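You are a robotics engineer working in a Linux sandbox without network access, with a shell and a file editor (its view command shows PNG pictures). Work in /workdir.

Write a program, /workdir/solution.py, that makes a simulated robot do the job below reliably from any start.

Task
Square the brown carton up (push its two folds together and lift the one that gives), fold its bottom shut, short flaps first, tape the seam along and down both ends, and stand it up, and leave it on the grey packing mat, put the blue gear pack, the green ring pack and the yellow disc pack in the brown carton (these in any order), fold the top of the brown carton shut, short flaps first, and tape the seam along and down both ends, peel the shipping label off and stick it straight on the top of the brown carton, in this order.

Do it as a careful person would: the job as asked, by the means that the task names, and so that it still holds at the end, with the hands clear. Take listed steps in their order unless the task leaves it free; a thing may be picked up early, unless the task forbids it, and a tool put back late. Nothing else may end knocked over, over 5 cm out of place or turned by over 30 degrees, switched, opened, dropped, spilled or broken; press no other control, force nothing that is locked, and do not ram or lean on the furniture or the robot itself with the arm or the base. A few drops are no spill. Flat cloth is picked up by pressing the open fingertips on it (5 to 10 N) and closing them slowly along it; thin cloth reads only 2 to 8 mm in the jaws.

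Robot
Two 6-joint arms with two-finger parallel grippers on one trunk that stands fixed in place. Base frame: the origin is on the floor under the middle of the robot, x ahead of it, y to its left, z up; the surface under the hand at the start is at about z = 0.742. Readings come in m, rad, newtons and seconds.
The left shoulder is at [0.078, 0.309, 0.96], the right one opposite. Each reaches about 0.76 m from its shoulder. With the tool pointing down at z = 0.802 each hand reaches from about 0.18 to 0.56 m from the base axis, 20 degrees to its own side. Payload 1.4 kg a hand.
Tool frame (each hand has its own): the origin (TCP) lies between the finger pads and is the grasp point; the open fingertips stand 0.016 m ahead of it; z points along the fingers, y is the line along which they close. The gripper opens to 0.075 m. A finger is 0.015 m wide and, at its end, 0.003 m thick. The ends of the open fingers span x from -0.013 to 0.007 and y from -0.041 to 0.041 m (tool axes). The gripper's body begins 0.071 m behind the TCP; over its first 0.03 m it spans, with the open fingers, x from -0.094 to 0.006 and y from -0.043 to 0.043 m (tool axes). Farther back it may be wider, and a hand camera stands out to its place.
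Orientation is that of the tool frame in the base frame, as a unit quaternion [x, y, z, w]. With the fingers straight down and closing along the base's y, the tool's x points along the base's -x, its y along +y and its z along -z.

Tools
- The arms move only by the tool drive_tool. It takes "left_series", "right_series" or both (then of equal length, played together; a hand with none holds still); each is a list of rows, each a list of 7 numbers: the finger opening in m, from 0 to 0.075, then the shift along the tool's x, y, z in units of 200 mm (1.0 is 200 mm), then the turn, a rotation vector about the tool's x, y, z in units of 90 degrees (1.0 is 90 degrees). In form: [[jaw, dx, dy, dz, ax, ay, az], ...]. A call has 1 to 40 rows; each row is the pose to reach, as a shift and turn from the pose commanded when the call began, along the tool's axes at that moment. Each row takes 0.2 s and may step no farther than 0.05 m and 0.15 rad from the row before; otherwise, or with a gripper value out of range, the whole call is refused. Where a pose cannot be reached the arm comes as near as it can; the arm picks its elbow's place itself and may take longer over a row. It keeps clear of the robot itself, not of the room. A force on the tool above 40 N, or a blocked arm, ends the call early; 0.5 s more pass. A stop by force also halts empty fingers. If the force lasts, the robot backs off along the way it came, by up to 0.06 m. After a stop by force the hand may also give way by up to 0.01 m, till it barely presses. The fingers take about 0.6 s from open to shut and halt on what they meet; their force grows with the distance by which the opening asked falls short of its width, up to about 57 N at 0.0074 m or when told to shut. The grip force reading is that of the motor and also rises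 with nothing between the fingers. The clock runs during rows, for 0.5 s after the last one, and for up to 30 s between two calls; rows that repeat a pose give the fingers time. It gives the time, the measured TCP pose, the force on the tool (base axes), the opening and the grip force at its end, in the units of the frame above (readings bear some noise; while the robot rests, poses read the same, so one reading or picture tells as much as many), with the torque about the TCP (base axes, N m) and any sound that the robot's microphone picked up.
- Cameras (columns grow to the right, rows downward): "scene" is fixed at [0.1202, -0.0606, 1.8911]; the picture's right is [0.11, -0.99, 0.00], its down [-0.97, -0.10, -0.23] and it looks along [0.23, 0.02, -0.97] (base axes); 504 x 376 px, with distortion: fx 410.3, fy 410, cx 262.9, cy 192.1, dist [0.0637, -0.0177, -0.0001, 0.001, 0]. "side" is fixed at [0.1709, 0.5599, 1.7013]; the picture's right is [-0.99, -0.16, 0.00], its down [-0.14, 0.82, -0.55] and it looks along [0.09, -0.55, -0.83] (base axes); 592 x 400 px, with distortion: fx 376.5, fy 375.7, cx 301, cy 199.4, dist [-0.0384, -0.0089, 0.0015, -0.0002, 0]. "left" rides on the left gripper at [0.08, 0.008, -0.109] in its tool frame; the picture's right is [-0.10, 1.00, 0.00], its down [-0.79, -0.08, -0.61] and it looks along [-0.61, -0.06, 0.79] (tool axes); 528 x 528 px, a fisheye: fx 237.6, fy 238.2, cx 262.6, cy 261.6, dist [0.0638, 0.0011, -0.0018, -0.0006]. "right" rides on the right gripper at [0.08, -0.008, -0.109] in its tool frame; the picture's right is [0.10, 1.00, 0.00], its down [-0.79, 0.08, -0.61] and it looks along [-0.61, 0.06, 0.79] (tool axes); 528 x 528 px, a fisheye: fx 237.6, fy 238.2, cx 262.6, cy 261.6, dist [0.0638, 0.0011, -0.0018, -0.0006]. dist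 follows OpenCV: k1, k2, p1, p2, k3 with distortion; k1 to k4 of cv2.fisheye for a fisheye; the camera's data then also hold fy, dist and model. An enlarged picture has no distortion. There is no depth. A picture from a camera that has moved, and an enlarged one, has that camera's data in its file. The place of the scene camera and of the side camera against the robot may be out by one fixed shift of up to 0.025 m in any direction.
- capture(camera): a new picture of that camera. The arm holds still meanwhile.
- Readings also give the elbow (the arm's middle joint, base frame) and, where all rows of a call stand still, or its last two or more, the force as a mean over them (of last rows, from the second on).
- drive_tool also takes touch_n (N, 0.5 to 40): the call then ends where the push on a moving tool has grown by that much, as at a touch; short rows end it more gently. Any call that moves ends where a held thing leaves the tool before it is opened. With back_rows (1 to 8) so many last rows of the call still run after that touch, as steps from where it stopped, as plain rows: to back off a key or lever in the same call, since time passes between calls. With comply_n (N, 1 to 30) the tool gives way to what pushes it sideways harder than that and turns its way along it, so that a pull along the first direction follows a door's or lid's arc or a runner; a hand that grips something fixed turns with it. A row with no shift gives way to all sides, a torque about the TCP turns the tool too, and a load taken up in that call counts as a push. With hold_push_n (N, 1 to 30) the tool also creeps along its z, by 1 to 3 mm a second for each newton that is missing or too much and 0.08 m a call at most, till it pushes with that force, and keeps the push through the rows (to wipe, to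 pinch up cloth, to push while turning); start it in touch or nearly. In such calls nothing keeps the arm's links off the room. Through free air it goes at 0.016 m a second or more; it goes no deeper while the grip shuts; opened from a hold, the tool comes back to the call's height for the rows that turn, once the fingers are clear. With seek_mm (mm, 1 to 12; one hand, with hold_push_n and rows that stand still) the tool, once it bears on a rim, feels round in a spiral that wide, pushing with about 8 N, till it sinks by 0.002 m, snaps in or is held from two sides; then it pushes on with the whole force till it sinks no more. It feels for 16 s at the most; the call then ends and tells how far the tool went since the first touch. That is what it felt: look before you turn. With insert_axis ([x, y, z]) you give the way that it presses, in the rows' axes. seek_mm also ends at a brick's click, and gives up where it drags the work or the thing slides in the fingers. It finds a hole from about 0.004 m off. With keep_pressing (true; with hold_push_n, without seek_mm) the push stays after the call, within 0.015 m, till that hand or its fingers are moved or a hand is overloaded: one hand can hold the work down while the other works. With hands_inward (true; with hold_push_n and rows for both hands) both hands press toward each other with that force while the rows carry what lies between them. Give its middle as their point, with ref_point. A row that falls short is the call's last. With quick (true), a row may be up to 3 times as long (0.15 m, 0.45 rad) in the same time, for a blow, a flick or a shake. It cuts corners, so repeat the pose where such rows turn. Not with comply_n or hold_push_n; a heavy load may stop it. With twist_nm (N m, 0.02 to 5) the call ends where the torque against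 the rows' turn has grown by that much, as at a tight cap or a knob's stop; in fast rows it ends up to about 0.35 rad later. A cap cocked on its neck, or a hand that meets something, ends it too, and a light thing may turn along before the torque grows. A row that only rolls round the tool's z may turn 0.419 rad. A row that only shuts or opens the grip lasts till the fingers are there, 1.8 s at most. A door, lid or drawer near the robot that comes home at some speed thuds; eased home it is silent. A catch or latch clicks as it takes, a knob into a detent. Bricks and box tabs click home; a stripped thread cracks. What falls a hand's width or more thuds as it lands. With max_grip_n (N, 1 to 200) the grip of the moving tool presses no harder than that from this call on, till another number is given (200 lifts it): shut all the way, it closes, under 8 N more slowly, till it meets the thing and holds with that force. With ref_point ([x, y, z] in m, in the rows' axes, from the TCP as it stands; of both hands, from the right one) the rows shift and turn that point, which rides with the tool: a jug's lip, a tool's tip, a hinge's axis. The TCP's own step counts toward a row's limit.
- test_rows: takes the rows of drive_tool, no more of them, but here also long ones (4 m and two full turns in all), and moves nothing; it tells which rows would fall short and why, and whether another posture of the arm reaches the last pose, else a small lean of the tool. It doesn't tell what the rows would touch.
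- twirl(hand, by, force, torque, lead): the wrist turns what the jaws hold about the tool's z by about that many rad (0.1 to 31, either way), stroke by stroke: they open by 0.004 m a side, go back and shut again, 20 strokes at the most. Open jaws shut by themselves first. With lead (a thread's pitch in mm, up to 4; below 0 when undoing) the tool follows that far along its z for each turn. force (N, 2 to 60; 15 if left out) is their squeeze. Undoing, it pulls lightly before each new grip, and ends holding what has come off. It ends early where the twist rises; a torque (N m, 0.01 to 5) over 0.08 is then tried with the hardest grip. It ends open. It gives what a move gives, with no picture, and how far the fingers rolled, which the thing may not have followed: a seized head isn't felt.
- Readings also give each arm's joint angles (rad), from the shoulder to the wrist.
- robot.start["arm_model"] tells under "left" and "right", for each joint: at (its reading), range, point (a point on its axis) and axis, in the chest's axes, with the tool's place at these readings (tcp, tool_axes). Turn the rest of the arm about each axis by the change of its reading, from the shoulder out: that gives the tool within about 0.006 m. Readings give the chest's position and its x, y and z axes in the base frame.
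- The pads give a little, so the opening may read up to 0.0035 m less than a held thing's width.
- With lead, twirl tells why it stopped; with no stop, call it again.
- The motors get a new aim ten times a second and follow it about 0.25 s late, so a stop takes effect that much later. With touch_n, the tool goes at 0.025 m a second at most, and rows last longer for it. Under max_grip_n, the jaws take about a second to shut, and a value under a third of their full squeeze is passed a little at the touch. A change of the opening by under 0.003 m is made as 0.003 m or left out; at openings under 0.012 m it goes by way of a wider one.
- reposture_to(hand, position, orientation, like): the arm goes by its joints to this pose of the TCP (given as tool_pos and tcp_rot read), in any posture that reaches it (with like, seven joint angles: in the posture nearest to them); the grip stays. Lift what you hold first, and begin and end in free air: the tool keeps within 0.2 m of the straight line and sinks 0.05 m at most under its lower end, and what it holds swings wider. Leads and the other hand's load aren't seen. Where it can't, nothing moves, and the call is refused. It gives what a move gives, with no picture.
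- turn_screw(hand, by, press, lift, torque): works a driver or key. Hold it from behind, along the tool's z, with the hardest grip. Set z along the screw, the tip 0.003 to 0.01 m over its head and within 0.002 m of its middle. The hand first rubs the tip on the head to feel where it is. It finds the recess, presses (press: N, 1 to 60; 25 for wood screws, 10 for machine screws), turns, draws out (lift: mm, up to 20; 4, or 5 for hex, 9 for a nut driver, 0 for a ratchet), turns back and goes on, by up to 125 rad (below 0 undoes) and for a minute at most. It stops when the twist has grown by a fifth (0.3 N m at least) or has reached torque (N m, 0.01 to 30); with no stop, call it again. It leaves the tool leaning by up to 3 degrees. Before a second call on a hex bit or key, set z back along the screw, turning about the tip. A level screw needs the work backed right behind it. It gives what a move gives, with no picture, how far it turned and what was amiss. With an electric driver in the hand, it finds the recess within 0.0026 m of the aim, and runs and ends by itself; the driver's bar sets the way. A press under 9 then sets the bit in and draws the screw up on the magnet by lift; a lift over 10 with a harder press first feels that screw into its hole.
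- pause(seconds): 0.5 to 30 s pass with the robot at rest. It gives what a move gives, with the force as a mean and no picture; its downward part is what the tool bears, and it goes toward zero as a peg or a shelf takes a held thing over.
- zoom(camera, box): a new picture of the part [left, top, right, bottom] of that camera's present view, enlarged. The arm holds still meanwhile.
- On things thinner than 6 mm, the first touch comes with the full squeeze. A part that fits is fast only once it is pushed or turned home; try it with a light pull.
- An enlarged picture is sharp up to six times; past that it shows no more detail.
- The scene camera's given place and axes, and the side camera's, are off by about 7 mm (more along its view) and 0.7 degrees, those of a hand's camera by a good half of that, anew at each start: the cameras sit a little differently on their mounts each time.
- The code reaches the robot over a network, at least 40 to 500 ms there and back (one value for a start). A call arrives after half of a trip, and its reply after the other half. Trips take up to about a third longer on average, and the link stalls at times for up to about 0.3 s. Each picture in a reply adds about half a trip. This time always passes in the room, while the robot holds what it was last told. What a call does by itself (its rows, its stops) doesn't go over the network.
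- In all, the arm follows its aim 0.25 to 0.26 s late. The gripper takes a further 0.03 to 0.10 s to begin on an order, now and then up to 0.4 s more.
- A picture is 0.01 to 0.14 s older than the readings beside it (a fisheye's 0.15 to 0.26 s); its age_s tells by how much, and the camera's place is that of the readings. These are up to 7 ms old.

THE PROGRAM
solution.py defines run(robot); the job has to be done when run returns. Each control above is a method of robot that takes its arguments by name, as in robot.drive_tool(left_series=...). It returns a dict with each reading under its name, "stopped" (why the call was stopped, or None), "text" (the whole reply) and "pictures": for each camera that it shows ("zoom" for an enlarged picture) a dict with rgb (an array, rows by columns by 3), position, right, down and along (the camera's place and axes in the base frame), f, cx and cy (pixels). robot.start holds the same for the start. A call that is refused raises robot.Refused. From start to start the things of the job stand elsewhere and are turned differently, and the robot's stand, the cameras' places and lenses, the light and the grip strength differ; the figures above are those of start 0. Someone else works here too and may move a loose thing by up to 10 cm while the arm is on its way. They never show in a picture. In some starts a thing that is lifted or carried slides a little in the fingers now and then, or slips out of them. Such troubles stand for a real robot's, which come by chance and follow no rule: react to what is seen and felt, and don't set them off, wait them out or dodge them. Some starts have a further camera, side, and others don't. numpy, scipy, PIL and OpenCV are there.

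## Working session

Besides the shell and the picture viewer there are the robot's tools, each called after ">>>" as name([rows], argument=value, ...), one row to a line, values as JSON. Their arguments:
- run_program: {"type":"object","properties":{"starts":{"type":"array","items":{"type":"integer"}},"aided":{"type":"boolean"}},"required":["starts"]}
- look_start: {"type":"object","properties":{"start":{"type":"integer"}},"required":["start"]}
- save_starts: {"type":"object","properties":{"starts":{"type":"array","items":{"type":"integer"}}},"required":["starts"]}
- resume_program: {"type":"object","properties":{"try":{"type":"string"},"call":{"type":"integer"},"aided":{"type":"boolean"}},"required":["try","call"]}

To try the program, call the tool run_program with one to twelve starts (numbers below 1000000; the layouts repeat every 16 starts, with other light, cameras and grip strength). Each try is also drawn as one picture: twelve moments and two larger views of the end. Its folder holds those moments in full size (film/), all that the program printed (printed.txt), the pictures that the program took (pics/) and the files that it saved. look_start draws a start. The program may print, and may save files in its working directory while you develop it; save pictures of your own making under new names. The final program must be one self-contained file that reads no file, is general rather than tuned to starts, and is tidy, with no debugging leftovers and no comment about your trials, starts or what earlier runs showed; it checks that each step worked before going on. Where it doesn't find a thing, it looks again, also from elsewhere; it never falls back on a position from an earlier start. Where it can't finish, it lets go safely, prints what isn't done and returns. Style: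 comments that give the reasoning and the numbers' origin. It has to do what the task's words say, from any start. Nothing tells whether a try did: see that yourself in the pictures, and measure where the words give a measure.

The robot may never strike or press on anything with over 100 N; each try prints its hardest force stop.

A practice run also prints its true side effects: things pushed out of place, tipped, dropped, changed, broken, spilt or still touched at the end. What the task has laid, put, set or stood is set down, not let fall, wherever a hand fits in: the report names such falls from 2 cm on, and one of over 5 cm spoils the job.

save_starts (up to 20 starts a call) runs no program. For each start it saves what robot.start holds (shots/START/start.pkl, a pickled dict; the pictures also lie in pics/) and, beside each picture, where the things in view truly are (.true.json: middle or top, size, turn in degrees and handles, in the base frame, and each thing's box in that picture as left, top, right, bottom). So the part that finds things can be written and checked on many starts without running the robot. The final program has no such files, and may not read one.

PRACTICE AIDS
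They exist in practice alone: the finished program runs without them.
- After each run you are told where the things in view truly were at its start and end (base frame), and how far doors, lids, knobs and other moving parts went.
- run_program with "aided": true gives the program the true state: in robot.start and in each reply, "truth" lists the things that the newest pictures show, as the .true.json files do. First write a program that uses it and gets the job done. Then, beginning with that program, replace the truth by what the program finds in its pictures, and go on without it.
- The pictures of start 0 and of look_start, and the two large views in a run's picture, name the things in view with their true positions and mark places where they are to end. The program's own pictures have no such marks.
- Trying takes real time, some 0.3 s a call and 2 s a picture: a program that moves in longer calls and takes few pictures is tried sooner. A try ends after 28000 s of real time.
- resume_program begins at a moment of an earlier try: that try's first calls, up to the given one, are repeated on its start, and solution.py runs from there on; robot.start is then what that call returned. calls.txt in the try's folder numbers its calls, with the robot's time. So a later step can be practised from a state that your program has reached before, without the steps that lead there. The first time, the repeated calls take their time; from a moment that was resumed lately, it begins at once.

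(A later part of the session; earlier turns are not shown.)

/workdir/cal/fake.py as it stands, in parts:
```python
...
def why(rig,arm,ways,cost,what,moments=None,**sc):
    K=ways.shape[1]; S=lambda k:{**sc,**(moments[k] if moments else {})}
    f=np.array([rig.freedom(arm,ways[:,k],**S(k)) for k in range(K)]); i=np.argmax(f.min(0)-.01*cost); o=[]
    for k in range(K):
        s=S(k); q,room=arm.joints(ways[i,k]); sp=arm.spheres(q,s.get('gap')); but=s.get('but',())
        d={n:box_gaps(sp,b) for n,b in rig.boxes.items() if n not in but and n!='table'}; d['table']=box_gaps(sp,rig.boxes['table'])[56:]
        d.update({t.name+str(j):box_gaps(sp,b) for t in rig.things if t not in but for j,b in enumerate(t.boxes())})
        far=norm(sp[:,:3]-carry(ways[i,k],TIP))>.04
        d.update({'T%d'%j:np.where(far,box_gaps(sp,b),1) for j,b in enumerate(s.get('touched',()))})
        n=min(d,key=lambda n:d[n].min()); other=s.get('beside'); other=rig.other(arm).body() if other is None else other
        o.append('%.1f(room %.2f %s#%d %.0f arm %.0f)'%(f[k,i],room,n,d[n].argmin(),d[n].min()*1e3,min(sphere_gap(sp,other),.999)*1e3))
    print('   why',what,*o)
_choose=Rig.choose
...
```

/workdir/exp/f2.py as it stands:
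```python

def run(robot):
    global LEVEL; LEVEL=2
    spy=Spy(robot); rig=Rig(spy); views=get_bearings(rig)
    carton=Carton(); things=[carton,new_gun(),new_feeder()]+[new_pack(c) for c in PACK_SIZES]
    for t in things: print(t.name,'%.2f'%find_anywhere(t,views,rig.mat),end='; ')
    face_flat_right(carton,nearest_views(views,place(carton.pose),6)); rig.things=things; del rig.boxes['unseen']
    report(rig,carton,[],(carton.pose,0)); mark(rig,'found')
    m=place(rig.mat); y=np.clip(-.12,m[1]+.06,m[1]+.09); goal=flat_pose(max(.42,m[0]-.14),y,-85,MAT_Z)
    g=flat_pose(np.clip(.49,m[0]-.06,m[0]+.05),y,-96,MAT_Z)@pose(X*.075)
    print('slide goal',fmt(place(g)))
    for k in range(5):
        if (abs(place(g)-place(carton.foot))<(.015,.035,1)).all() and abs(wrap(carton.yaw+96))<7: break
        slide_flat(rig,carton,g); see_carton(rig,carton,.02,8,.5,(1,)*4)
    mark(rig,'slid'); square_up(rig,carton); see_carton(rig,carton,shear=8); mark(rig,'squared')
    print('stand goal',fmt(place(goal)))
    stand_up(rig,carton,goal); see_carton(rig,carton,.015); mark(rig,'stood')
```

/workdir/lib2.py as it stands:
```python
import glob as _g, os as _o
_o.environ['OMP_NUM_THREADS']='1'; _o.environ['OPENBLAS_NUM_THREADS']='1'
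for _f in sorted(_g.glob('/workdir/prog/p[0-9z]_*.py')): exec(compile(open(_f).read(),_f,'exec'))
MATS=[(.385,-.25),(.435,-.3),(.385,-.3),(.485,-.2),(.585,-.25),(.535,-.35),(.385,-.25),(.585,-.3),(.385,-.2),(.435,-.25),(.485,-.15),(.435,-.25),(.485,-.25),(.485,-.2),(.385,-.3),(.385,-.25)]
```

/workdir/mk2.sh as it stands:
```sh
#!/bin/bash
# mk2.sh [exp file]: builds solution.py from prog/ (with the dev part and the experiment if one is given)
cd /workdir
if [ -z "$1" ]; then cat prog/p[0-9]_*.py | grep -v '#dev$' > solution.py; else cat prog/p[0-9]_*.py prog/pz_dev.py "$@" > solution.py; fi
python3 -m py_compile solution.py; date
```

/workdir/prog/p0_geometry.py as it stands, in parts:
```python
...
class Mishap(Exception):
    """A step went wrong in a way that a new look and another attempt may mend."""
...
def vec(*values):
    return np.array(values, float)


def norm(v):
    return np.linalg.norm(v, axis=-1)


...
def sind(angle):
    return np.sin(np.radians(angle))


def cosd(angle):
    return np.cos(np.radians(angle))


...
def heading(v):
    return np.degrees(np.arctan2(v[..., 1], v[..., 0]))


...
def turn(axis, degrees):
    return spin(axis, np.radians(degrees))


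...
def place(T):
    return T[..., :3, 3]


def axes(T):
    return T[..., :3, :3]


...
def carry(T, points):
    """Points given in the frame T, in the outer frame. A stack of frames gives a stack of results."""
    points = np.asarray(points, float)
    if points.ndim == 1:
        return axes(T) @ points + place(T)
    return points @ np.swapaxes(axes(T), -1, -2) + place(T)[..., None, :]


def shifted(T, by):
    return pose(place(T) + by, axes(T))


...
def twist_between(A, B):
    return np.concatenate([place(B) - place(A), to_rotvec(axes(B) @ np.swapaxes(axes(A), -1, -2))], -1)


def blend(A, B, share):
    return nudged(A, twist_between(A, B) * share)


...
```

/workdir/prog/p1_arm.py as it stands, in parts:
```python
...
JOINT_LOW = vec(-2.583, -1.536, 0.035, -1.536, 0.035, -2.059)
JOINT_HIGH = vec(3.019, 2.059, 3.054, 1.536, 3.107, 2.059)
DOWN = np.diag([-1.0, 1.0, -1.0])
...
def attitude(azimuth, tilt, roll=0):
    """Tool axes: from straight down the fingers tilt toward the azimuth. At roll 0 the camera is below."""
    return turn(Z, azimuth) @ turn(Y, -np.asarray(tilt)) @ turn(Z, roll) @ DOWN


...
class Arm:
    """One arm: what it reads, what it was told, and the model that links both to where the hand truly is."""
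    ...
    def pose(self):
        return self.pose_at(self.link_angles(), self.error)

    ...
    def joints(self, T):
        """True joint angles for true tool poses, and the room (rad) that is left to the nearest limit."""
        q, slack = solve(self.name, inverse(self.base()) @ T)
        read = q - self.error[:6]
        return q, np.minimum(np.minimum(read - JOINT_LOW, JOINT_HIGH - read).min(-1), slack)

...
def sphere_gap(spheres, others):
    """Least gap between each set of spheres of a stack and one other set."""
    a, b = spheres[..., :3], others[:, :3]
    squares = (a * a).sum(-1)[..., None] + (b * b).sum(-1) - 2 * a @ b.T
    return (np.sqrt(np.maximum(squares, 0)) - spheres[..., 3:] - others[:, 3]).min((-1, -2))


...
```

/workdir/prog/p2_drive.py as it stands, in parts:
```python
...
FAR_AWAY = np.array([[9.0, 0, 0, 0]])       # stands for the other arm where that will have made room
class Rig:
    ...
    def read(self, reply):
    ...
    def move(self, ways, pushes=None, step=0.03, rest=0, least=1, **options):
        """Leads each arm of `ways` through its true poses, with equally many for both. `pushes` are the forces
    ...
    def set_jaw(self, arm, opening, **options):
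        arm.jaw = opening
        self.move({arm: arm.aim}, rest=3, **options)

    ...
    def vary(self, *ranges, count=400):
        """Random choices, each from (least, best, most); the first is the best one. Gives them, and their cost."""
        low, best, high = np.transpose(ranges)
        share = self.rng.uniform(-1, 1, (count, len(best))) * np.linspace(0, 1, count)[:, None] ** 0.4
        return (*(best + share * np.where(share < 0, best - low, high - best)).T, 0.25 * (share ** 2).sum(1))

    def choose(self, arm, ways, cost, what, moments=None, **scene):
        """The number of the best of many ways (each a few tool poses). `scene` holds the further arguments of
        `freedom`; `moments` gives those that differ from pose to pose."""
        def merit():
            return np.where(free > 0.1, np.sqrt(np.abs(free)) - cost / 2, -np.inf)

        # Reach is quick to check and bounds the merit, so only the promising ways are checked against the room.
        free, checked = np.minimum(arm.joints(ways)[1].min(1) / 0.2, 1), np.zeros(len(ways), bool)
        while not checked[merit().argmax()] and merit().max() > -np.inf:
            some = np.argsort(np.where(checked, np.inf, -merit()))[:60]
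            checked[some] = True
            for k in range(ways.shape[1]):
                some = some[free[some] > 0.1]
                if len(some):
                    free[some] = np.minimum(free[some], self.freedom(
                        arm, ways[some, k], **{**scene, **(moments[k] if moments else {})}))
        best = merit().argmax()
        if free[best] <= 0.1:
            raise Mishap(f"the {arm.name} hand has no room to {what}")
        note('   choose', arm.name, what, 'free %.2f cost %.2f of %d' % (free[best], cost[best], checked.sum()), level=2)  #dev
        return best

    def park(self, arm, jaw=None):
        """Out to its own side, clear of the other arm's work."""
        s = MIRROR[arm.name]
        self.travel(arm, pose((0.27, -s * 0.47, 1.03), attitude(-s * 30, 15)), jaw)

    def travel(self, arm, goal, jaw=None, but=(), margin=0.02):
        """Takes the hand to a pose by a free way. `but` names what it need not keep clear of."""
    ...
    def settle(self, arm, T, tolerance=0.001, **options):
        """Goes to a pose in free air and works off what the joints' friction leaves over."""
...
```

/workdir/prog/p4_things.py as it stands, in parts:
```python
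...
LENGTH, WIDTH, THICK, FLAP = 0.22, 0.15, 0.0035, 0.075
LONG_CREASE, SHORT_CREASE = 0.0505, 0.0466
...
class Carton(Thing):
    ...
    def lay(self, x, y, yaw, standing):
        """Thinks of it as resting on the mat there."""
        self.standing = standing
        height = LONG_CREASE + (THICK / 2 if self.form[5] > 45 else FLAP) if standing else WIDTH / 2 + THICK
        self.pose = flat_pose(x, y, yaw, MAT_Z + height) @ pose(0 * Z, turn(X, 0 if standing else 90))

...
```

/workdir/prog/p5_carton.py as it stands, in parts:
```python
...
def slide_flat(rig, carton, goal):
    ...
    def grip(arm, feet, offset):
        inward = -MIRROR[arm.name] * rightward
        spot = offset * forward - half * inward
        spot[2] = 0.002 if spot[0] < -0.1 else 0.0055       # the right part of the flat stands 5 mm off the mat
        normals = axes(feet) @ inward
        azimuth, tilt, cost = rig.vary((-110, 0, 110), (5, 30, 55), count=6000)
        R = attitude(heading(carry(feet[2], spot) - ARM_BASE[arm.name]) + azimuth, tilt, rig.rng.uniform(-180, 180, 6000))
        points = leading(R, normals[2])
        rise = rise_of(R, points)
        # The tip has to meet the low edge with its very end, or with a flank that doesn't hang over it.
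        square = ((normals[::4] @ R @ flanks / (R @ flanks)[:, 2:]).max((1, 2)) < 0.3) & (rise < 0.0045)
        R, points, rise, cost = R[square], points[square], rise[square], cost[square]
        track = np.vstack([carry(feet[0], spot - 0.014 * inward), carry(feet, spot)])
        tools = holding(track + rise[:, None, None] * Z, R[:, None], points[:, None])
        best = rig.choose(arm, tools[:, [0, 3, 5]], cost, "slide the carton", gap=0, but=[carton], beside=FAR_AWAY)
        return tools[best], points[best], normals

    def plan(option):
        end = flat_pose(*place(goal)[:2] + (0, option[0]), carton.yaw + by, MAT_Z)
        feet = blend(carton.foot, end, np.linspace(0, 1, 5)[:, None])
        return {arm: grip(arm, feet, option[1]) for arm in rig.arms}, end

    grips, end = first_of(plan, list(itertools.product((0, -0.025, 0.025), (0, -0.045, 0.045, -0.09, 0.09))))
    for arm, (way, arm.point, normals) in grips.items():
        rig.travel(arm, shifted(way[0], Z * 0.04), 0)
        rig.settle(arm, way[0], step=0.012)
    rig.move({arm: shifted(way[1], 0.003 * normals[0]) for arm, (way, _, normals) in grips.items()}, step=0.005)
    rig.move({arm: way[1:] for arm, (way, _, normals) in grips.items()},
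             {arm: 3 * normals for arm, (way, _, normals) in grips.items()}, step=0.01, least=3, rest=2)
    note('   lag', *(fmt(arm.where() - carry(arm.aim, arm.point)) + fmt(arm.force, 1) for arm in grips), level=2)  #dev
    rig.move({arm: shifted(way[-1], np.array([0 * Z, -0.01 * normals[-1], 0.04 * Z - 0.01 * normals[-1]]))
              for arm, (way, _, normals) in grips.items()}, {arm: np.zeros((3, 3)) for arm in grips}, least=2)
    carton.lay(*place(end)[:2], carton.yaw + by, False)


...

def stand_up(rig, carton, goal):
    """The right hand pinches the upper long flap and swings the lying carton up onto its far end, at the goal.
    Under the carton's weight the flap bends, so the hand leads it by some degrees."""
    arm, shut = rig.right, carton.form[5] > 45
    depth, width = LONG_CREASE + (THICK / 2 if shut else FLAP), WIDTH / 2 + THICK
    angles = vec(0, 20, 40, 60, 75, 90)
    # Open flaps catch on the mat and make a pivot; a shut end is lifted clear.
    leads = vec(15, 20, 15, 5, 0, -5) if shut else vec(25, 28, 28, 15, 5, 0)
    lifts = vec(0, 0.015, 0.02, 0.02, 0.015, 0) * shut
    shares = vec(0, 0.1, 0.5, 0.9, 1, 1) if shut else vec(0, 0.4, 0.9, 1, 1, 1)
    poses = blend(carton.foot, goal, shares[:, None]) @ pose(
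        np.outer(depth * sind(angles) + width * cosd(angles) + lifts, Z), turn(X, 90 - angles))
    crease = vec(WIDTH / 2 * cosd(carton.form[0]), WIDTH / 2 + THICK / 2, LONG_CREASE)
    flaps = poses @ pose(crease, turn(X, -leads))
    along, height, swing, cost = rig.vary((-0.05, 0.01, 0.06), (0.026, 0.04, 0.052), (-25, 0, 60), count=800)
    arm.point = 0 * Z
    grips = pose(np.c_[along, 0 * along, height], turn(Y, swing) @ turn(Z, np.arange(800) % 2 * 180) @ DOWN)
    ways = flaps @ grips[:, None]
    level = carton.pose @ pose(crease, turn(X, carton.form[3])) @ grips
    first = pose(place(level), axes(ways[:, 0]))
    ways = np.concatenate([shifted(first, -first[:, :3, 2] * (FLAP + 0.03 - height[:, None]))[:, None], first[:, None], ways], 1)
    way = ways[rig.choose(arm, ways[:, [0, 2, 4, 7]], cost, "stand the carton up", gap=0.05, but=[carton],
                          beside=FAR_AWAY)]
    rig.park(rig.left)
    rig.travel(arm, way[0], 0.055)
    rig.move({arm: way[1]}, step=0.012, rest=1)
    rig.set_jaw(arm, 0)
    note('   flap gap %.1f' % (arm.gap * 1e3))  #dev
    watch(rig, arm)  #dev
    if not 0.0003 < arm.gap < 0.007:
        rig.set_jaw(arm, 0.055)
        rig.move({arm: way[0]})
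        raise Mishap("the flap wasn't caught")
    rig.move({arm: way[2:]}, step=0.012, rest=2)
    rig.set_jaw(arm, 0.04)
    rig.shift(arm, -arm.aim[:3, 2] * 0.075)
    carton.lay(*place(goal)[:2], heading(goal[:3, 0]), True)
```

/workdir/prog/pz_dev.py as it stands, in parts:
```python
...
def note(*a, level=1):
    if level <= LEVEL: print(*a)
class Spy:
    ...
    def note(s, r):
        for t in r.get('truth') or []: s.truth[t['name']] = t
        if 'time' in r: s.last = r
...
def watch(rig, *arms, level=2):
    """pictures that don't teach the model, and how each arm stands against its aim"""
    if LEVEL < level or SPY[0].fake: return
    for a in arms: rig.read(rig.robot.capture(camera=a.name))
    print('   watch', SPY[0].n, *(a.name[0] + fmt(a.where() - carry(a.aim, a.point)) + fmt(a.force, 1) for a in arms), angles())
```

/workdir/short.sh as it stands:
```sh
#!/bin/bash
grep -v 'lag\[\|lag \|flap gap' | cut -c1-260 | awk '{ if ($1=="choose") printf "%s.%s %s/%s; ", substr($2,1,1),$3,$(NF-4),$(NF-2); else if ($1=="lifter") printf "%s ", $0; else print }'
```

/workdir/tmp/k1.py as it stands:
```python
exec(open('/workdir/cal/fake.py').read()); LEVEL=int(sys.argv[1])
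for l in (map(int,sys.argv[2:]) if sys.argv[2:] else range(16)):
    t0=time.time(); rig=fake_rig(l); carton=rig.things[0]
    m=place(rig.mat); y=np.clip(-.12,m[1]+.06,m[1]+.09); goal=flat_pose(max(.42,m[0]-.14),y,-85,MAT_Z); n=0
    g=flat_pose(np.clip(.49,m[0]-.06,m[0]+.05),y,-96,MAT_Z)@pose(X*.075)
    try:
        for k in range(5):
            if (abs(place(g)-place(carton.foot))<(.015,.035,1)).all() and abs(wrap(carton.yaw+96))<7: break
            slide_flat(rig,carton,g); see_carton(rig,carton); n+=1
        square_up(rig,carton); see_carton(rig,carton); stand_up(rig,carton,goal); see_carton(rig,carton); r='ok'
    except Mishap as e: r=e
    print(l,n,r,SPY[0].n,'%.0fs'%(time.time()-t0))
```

```bash
cd /workdir && python3 - <<'EOF'
s=open('prog/p5_carton.py').read()
a=s.index('def stand_up')
s=s[:a]+'''def stand_up(rig, carton, goal):
    """The right hand pinches the upper long flap and swings the lying carton up onto its far end, at the goal.
    It is carried clear of the mat, on which it would catch. Its weight bends the flap, so the hand leads."""
    arm = rig.right
    depth, width = LONG_CREASE + (THICK / 2 if carton.form[5] > 45 else FLAP), WIDTH / 2 + THICK
    angles, leads = vec(0, 20, 40, 60, 80, 90, 90), vec(12, 17, 15, 11, 8, 6, 0)
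    lifts, shares = vec(0, 0.015, 0.02, 0.02, 0.02, 0.015, 0), vec(0, 0.1, 0.45, 0.85, 1, 1, 1)
    poses = blend(carton.foot, goal, shares[:, None]) @ pose(
        np.outer(depth * sind(angles) + width * cosd(angles) + lifts, Z), turn(X, 90 - angles))
    crease = vec(WIDTH / 2 * cosd(carton.form[0]), WIDTH / 2 + THICK / 2, LONG_CREASE)
    along, height, swing, cost = rig.vary((-0.05, 0.01, 0.07), (0.03, 0.042, 0.055), (-25, 0, 50), count=1200)
    grips = pose(np.c_[along, 0 * along, height], turn(Y, swing) @ turn(Z, np.arange(1200) % 2 * 180) @ DOWN)
    backed = shifted(grips, np.outer(FLAP + 0.028 - height, Z))
    first, last = carton.pose @ pose(crease, turn(X, carton.form[3])), poses[-1] @ pose(crease)
    ways = np.concatenate([(first @ backed)[:, None], (first @ grips)[:, None],
                           poses @ pose(crease, turn(X, -leads)) @ grips[:, None], (last @ backed)[:, None]], 1)
    way = ways[rig.choose(arm, ways[:, [0, 1, 3, 5, 7, 9]], cost, "stand the carton up",
                          [{}, {"but": ()}, {}, {}, {}, {}], gap=0.055, but=[carton], beside=FAR_AWAY)]
    arm.point = 0 * Z
    rig.park(rig.left)
    rig.travel(arm, way[0], 0.055)
    rig.move({arm: way[1]}, step=0.012, rest=1)
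    rig.set_jaw(arm, 0)
    note('   flap gap %.1f' % (arm.gap * 1e3))  #dev
    if not 0.0003 < arm.gap < 0.007:
        rig.set_jaw(arm, 0.055)
        rig.move({arm: way[0]})
        raise Mishap("the flap wasn't caught")
    rig.move({arm: way[2:-1]}, step=0.012, rest=2)
    watch(rig, arm)  #dev
    rig.set_jaw(arm, 0.04)
    rig.move({arm: way[-1]})
    carton.lay(*place(goal)[:2], heading(goal[:3, 0]), True)
'''
s=s.replace("""        track = np.vstack([carry(feet[0], spot - 0.014 * inward), carry(feet, spot)])
""","""        track = np.vstack([carry(feet[0], spot - 0.016 * inward + [0.035 * Z, 0 * Z]), carry(feet, spot)])
""").replace('tools[:, [0, 3, 5]], cost, "slide','tools[:, [0, 1, 4, 6]], cost, "slide')
s=s.replace("""        rig.travel(arm, shifted(way[0], Z * 0.04), 0)
        rig.settle(arm, way[0], step=0.012)
    rig.move({arm: shifted(way[1], 0.003""","""        rig.travel(arm, way[0], 0)
        rig.settle(arm, way[1], step=0.012)
    rig.move({arm: shifted(way[2], 0.003""").replace("rig.move({arm: way[1:] for arm, (way, _, normals)","rig.move({arm: way[2:] for arm, (way, _, normals)")
open('prog/p5_carton.py','w').write(s)
s=open('prog/p2_drive.py').read()
s=s.replace("""        free, checked = np.minimum(arm.joints(ways)[1].min(1) / 0.2, 1), np.zeros(len(ways), bool)
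""","""        q, room = arm.joints(ways)
        steps = twist_between(ways[:, :-1], ways[:, 1:])
        smooth = np.abs(np.diff(q, axis=1)).max(-1) < 0.2 + 6 * norm(steps[..., :3]) + 1.5 * norm(steps[..., 3:])
        free, checked = np.minimum(room.min(1) / 0.2, 1) * smooth.all(1), np.zeros(len(ways), bool)
""")
open('prog/p2_drive.py','w').write(s)
EOF
python3 tmp/k1.py 2 2>&1 | grep -v slide | ./short.sh
```

```text
l.pin 0.65/0.63; r.lift 0.57/0.25;    lifter -1 [-34 113 42]    why stand the carton up -1.9(room -0.38 crossbar#78 -1 arm 999) -1.5(room -0.29 crossbar#78 -1 arm 999) 1.0(room 0.78 crossbar#23 170 arm 999) 1.0(room 0.25 crossbar#86 173 arm 999) -1.9(room -0.38 crossbar#86 113 arm 999) -2.0(room -0.39 crossbar#86 124 ar
0 1 the right hand has no room to stand the carton up 23 1s
l.pin 1.00/0.11; r.lift 1.00/0.35;    lifter -1 [-38 113 47]    why stand the carton up -2.0(room -0.40 crossbar#78 -1 arm 999) -1.3(room -0.26 carton7#9 -2 arm 999) 1.0(room 0.83 crossbar#86 185 arm 999) 1.0(room 0.26 crossbar#86 175 arm 999) -2.0(room -0.40 crossbar#86 114 arm 999) -2.1(room -0.42 crossbar#86 125 arm 
1 1 the right hand has no room to stand the carton up 23 1s
l.pin 0.42/0.46; r.lift 0.44/0.19;    lifter -1 [-33 114 44]    why stand the carton up -1.1(room -0.21 crossbar#77 -54 arm 999) -1.4(room -0.27 carton7#20 -2 arm 999) 1.0(room 0.68 crossbar#23 173 arm 999) 1.0(room 0.22 crossbar#86 172 arm 999) -2.1(room -0.42 crossbar#86 110 arm 999) -2.2(room -0.44 crossbar#86 122 ar
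2 1 the right hand has no room to stand the carton up 23 4s
l.pin 1.00/0.08; r.lift 1.00/0.01;    lifter -1 [-27 127 45]    why stand the carton up -1.8(room -0.35 crossbar#78 -1 arm 999) -1.2(room -0.24 crossbar#78 7 arm 999) 1.0(room 0.93 crossbar#86 185 arm 999) 1.0(room 0.38 crossbar#86 174 arm 999) -1.6(room -0.32 crossbar#86 115 arm 999) -1.7(room -0.35 crossbar#86 127 arm
3 1 the right hand has no room to stand the carton up 23 1s
l.pin 1.00/0.00; r.lift 1.00/0.00;    lifter -1 [-30 130 45]    why stand the carton up -2.0(room -0.40 crossbar#78 3 arm 999) -1.1(room -0.22 carton6#63 1 arm 999) 1.0(room 0.78 crossbar#86 184 arm 999) 1.0(room 0.20 crossbar#86 167 arm 999) -2.0(room -0.41 crossbar#86 109 arm 999) -2.1(room -0.42 crossbar#86 120 arm 9
4 1 the right hand has no room to stand the carton up 23 2s
l.pin 1.00/0.09; r.lift 1.00/0.00;    lifter -1 [-30 130 45]    why stand the carton up -2.2(room -0.45 crossbar#78 -1 arm 999) -1.5(room -0.30 carton7#9 -0 arm 999) 1.0(room 0.74 crossbar#86 185 arm 999) 1.0(room 0.24 crossbar#86 176 arm 999) -2.2(room -0.45 crossbar#86 114 arm 999) -2.2(room -0.45 crossbar#86 124 arm 
5 1 the right hand has no room to stand the carton up 23 1s
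l.pin 0.23/0.49; r.lift 0.84/0.40;    lifter -1 [-36 111 39]    why stand the carton up -1.9(room -0.37 crossbar#78 -1 arm 999) -1.5(room -0.31 crossbar#78 -1 arm 999) 1.0(room 0.82 crossbar#23 169 arm 999) 1.0(room 0.25 crossbar#86 173 arm 999) -1.9(room -0.39 crossbar#86 115 arm 999) -1.9(room -0.38 crossbar#86 125 ar
6 2 the right hand has no room to stand the carton up 32 2s
l.pin 1.00/0.00; r.lift 1.00/0.00;    lifter -1 [-30 130 45]    why stand the carton up -1.9(room -0.37 crossbar#78 1 arm 999) -1.1(room -0.21 carton7#10 5 arm 999) 1.0(room 0.92 crossbar#86 184 arm 999) 1.0(room 0.25 crossbar#86 171 arm 999) -1.9(room -0.39 crossbar#86 113 arm 999) -1.9(room -0.39 crossbar#86 124 arm 9
7 1 the right hand has no room to stand the carton up 23 1s
l.pin 0.65/0.63; r.lift 0.32/0.35;    lifter -1 [-38 113 47]    why stand the carton up -1.9(room -0.37 crossbar#78 -1 arm 999) -1.5(room -0.30 crossbar#78 -1 arm 999) 1.0(room 0.75 crossbar#23 167 arm 999) 1.0(room 0.22 crossbar#86 172 arm 999) -1.9(room -0.39 crossbar#86 112 arm 999) -2.0(room -0.40 crossbar#86 124 ar
8 1 the right hand has no room to stand the carton up 23 2s
l.pin 1.00/0.11; r.lift 1.00/0.35;    lifter -1 [-38 113 47]    why stand the carton up -1.7(room -0.33 crossbar#78 -1 arm 999) -1.2(room -0.24 crossbar#78 5 arm 999) 1.0(room 0.92 crossbar#86 185 arm 999) 1.0(room 0.26 crossbar#86 173 arm 999) -1.8(room -0.37 crossbar#86 116 arm 999) -1.8(room -0.36 crossbar#86 126 arm
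9 1 the right hand has no room to stand the carton up 23 1s
l.pin 1.00/0.05; r.lift 1.00/0.05;    lifter -1 [-32 122 44]    why stand the carton up -1.8(room -0.35 crossbar#78 -1 arm 999) -1.2(room -0.24 crossbar#78 6 arm 999) 1.0(room 0.91 crossbar#86 185 arm 999) 1.0(room 0.41 crossbar#86 174 arm 999) -1.6(room -0.32 crossbar#86 115 arm 999) -1.8(room -0.36 crossbar#86 127 arm
10 1 the right hand has no room to stand the carton up 23 2s
l.pin 1.00/0.11; r.lift 1.00/0.35;    lifter -1 [-38 113 47]    why stand the carton up -1.7(room -0.33 crossbar#78 -1 arm 999) -1.2(room -0.24 crossbar#78 5 arm 999) 1.0(room 0.92 crossbar#86 185 arm 999) 1.0(room 0.26 crossbar#86 173 arm 999) -1.8(room -0.37 crossbar#86 116 arm 999) -1.8(room -0.36 crossbar#86 126 arm
11 1 the right hand has no room to stand the carton up 23 1s
l.pin 1.00/0.08; r.lift 1.00/0.00;    lifter -1 [-30 130 45]    why stand the carton up -1.8(room -0.36 crossbar#78 -1 arm 999) -1.3(room -0.27 crossbar#78 3 arm 999) 1.0(room 0.93 crossbar#86 185 arm 999) 1.0(room 0.29 crossbar#86 175 arm 999) -1.8(room -0.36 crossbar#86 118 arm 999) -1.7(room -0.34 crossbar#86 127 arm
12 1 the right hand has no room to stand the carton up 23 1s
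l.pin 1.00/0.08; r.lift 1.00/0.01;    lifter -1 [-27 127 45]    why stand the carton up -1.8(room -0.35 crossbar#78 -1 arm 999) -1.2(room -0.24 crossbar#78 7 arm 999) 1.0(room 0.93 crossbar#86 185 arm 999) 1.0(room 0.38 crossbar#86 174 arm 999) -1.6(room -0.32 crossbar#86 115 arm 999) -1.7(room -0.35 crossbar#86 127 arm
13 1 the right hand has no room to stand the carton up 23 1s
l.pin 0.18/0.44; r.lift 0.60/0.22;    lifter -1 [-31 113 49]    why stand the carton up -2.1(room -0.42 crossbar#78 -1 arm 999) -1.6(room -0.31 crossbar#78 -1 arm 999) 1.0(room 0.73 crossbar#23 173 arm 999) 1.0(room 0.25 crossbar#86 174 arm 999) -2.0(room -0.41 crossbar#86 111 arm 999) -2.1(room -0.43 crossbar#86 124 ar
14 1 the right hand has no room to stand the carton up 23 2s
l.pin 0.65/0.63; r.lift 0.57/0.25;    lifter -1 [-34 113 42]    why stand the carton up -1.9(room -0.38 crossbar#78 -1 arm 999) -1.5(room -0.29 crossbar#78 -1 arm 999) 1.0(room 0.78 crossbar#23 170 arm 999) 1.0(room 0.25 crossbar#86 173 arm 999) -1.9(room -0.38 crossbar#86 113 arm 999) -2.0(room -0.39 crossbar#86 124 ar
15 1 the right hand has no room to stand the carton up 23 1s
```

```bash
cd /workdir && python3 - <<'EOF'
s=open('cal/fake.py').read()
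s=s.replace("""o.append('%.1f(room %.2f %s#%d %.0f arm %.0f)'%(f[k,i],room,n,d[n].argmin(),d[n].min()*1e3,min(sphere_gap(sp,other),.999)*1e3))""",
"""m=np.r_[q-JOINT_LOW,JOINT_HIGH-q]; j='reach' if m.min()>room+1e-6 else 'j%d%s'%(m.argmin()%6+1,'-+'[m.argmin()//6]); ap=sphere_gap(sp,other)
        o.append('%.1f'%f[k,i]+('' if f[k,i]>.3 else '(%s)'%(j if abs(room/.2-f[k,i])<1e-6 else 'arm%.0f'%(ap*1e3) if abs((ap-.01)/.03-f[k,i])<1e-6 else '%s#%d %.0f'%(n,d[n].argmin(),d[n].min()*1e3))))""")
s=s.replace("print('   why',what,*o)","print('   why',what,*o,'#%d'%i)")
open('cal/fake.py','w').write(s)
EOF
python3 tmp/k1.py 2 0 3 5 2>&1 | grep -v slide | ./short.sh
cat > tmp/t3.py <<'EOF'
exec(open('/workdir/lib2.py').read())
a=Arm('right'); a.error=a.error*0
print('hand pointing +x, pitched down by p; tcp z=.897,y=-.16: room by x')
for p in (0,12,25,35):
    print(p,[round(float(a.joints(pose((x,-.16,.897),attitude(-6,90-p,-90)))[1]),2) for x in (.28,.31,.34,.37,.40,.43)])
print('hand tilted t at y=-.16, z=.97 / 1.03')
for t in (0,10,20):
    print(t,[[round(float(a.joints(pose((x,-.16,z),attitude(5,t,-90)))[1]),2) for x in (.44,.47,.5,.53)] for z in (.96,1.02)])
EOF
python3 tmp/t3.py
```

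```text
l.pin 0.65/0.63; r.lift 0.57/0.25;    lifter -1 [-34 113 42]    why stand the carton up -1.9(j4-) -1.5(j4-) 1.0 1.0 -1.9(j4+) -2.0(j4+) #1089
0 1 the right hand has no room to stand the carton up 23 1s
l.pin 1.00/0.08; r.lift 1.00/0.01;    lifter -1 [-27 127 45]    why stand the carton up -1.8(j4-) -1.2(j4-) 1.0 1.0 -1.6(reach) -1.7(reach) #869
3 1 the right hand has no room to stand the carton up 23 1s
l.pin 1.00/0.09; r.lift 1.00/0.00;    lifter -1 [-30 130 45]    why stand the carton up -2.2(j4-) -1.5(j4-) 1.0 1.0 -2.2(j4+) -2.2(j4+) #999
5 1 the right hand has no room to stand the carton up 23 1s
hand pointing +x, pitched down by p; tcp z=.897,y=-.16: room by x
0 [-1.43, -1.23, -1.01, -0.81, -0.64, -0.49]
12 [-0.16, -0.13, -0.06, -0.01, 0.04, 0.11]
25 [-0.26, -0.06, 0.05, 0.13, 0.18, 0.22]
35 [-0.3, -0.13, -0.02, 0.05, 0.11, 0.15]
hand tilted t at y=-.16, z=.97 / 1.03
0 [[0.18, 0.1, -0.01, -0.27], [-0.09, -0.21, -0.4, -0.37]]
10 [[0.32, 0.34, 0.33, 0.23], [0.19, 0.13, 0.05, -0.2]]
20 [[0.31, 0.34, 0.35, 0.37], [0.31, 0.34, 0.35, 0.31]]
```

```bash
cd /workdir && python3 - <<'EOF'
s=open('prog/p5_carton.py').read()
a=s.index('def stand_up'); b=s.index("    arm.point = 0 * Z\n    rig.park(rig.left)")
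s=s[:a]+'''def stand_up(rig, carton, goal):
    """The right hand pinches the upper long flap and swings the lying carton up onto its far end, at the goal.
    It is carried clear of the mat, on which it would catch. The wrist can't make the whole quarter turn, so the
    hand begins ahead of the flap and ends behind it, with the carton hanging a little askew."""
    arm = rig.right
    depth, width = LONG_CREASE + (THICK / 2 if carton.form[5] > 45 else FLAP), WIDTH / 2 + THICK
    angles, lifts, shares = vec(0, 20, 40, 60, 80, 90, 90), vec(0, 1, 1, 1, 1, 1, 0), vec(0, 0.1, 0.45, 0.85, 1, 1, 1)
    poses = blend(carton.foot, goal, shares[:, None]) @ pose(
        np.outer(depth * sind(angles) + width * cosd(angles) + 0.025 * lifts, Z), turn(X, 90 - angles))
    crease = vec(WIDTH / 2 * cosd(carton.form[0]), WIDTH / 2 + THICK / 2, LONG_CREASE)
    along, height, swing, ahead, behind, cost = rig.vary(
        (-0.05, 0.01, 0.07), (0.03, 0.042, 0.055), (-25, 0, 45), (15, 22, 32), (0, 2, 14), count=1600)
    grips = pose(np.c_[along, 0 * along, height], turn(Y, swing) @ turn(Z, np.arange(1600) % 2 * 180) @ DOWN)
    leads = np.outer(ahead, (1, 1, 0.8, 0.5, 0.15, 0, 0)) - np.outer(behind, (0, 0, 0, 0, 0.3, 1, 1))
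    ways = poses @ pose(crease, turn(X, -leads)) @ grips[:, None]
    level = carton.pose @ pose(crease, turn(X, carton.form[3]))
    first, back = pose(place(level @ grips), axes(ways[:, 0])), (FLAP + 0.026 - height)[:, None]
    ways = np.concatenate([shifted(first, back * level[:3, 2])[:, None], first[:, None], ways,
                           shifted(ways[:, -1], back * (Z - 0.5 * goal[:3, 1]))[:, None]], 1)
    way = ways[rig.choose(arm, ways[:, [0, 1, 3, 5, 7, 9]], cost, "stand the carton up",
                          [{}, {"but": ()}, {}, {}, {}, {}], gap=0.06, but=[carton], beside=FAR_AWAY)]
'''+s[b:].replace("0.055","0.06")
open('prog/p5_carton.py','w').write(s)
EOF
python3 tmp/k1.py 2 2>&1 | grep -v 'slide\|pin\|lift' | ./short.sh
```

```text
r.stand 1.00/0.30; 0 1 ok 33 2s
r.stand 0.82/0.17; 1 1 ok 33 2s
r.stand 0.95/0.25; 2 1 ok 33 5s
r.stand 1.00/0.19; 3 1 ok 32 2s
r.stand 0.70/0.20; 4 1 ok 32 2s
r.stand 0.84/0.25; 5 1 ok 32 2s
r.stand 0.96/0.20; 6 2 ok 42 3s
r.stand 0.85/0.27; 7 1 ok 32 2s
r.stand 1.00/0.22; 8 1 ok 33 2s
r.stand 1.00/0.30; 9 1 ok 33 2s
r.stand 1.00/0.19; 10 1 ok 32 2s
r.stand 1.00/0.30; 11 1 ok 33 2s
r.stand 1.00/0.30; 12 1 ok 32 1s
r.stand 1.00/0.19; 13 1 ok 32 2s
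r.stand 1.00/0.27; 14 1 ok 33 2s
r.stand 1.00/0.30; 15 1 ok 33 2s
```

```bash
cd /workdir && sed -i 's/global LEVEL; LEVEL=2/global LEVEL; LEVEL=1/; s/^    mark(rig,.slid.);/    LEVEL=2; mark(rig,"slid");/' exp/f2.py && sed -i "s/^    note('   choose', arm.name, what, \(.*\), level=2)/    XX/" prog/p2_drive.py && sed -i "s/note('   choose', arm.name, what, \(.*\), level=2)/note('   choose', arm.name, what, \1, level=3)/" prog/p2_drive.py && grep -n "choose'" prog/p2_drive.py && ./mk2.sh exp/f2.py
```

```text
155:        note('   choose', arm.name, what, 'free %.2f cost %.2f of %d' % (free[best], cost[best], checked.sum()), level=3)  #dev
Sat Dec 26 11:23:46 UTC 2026
```

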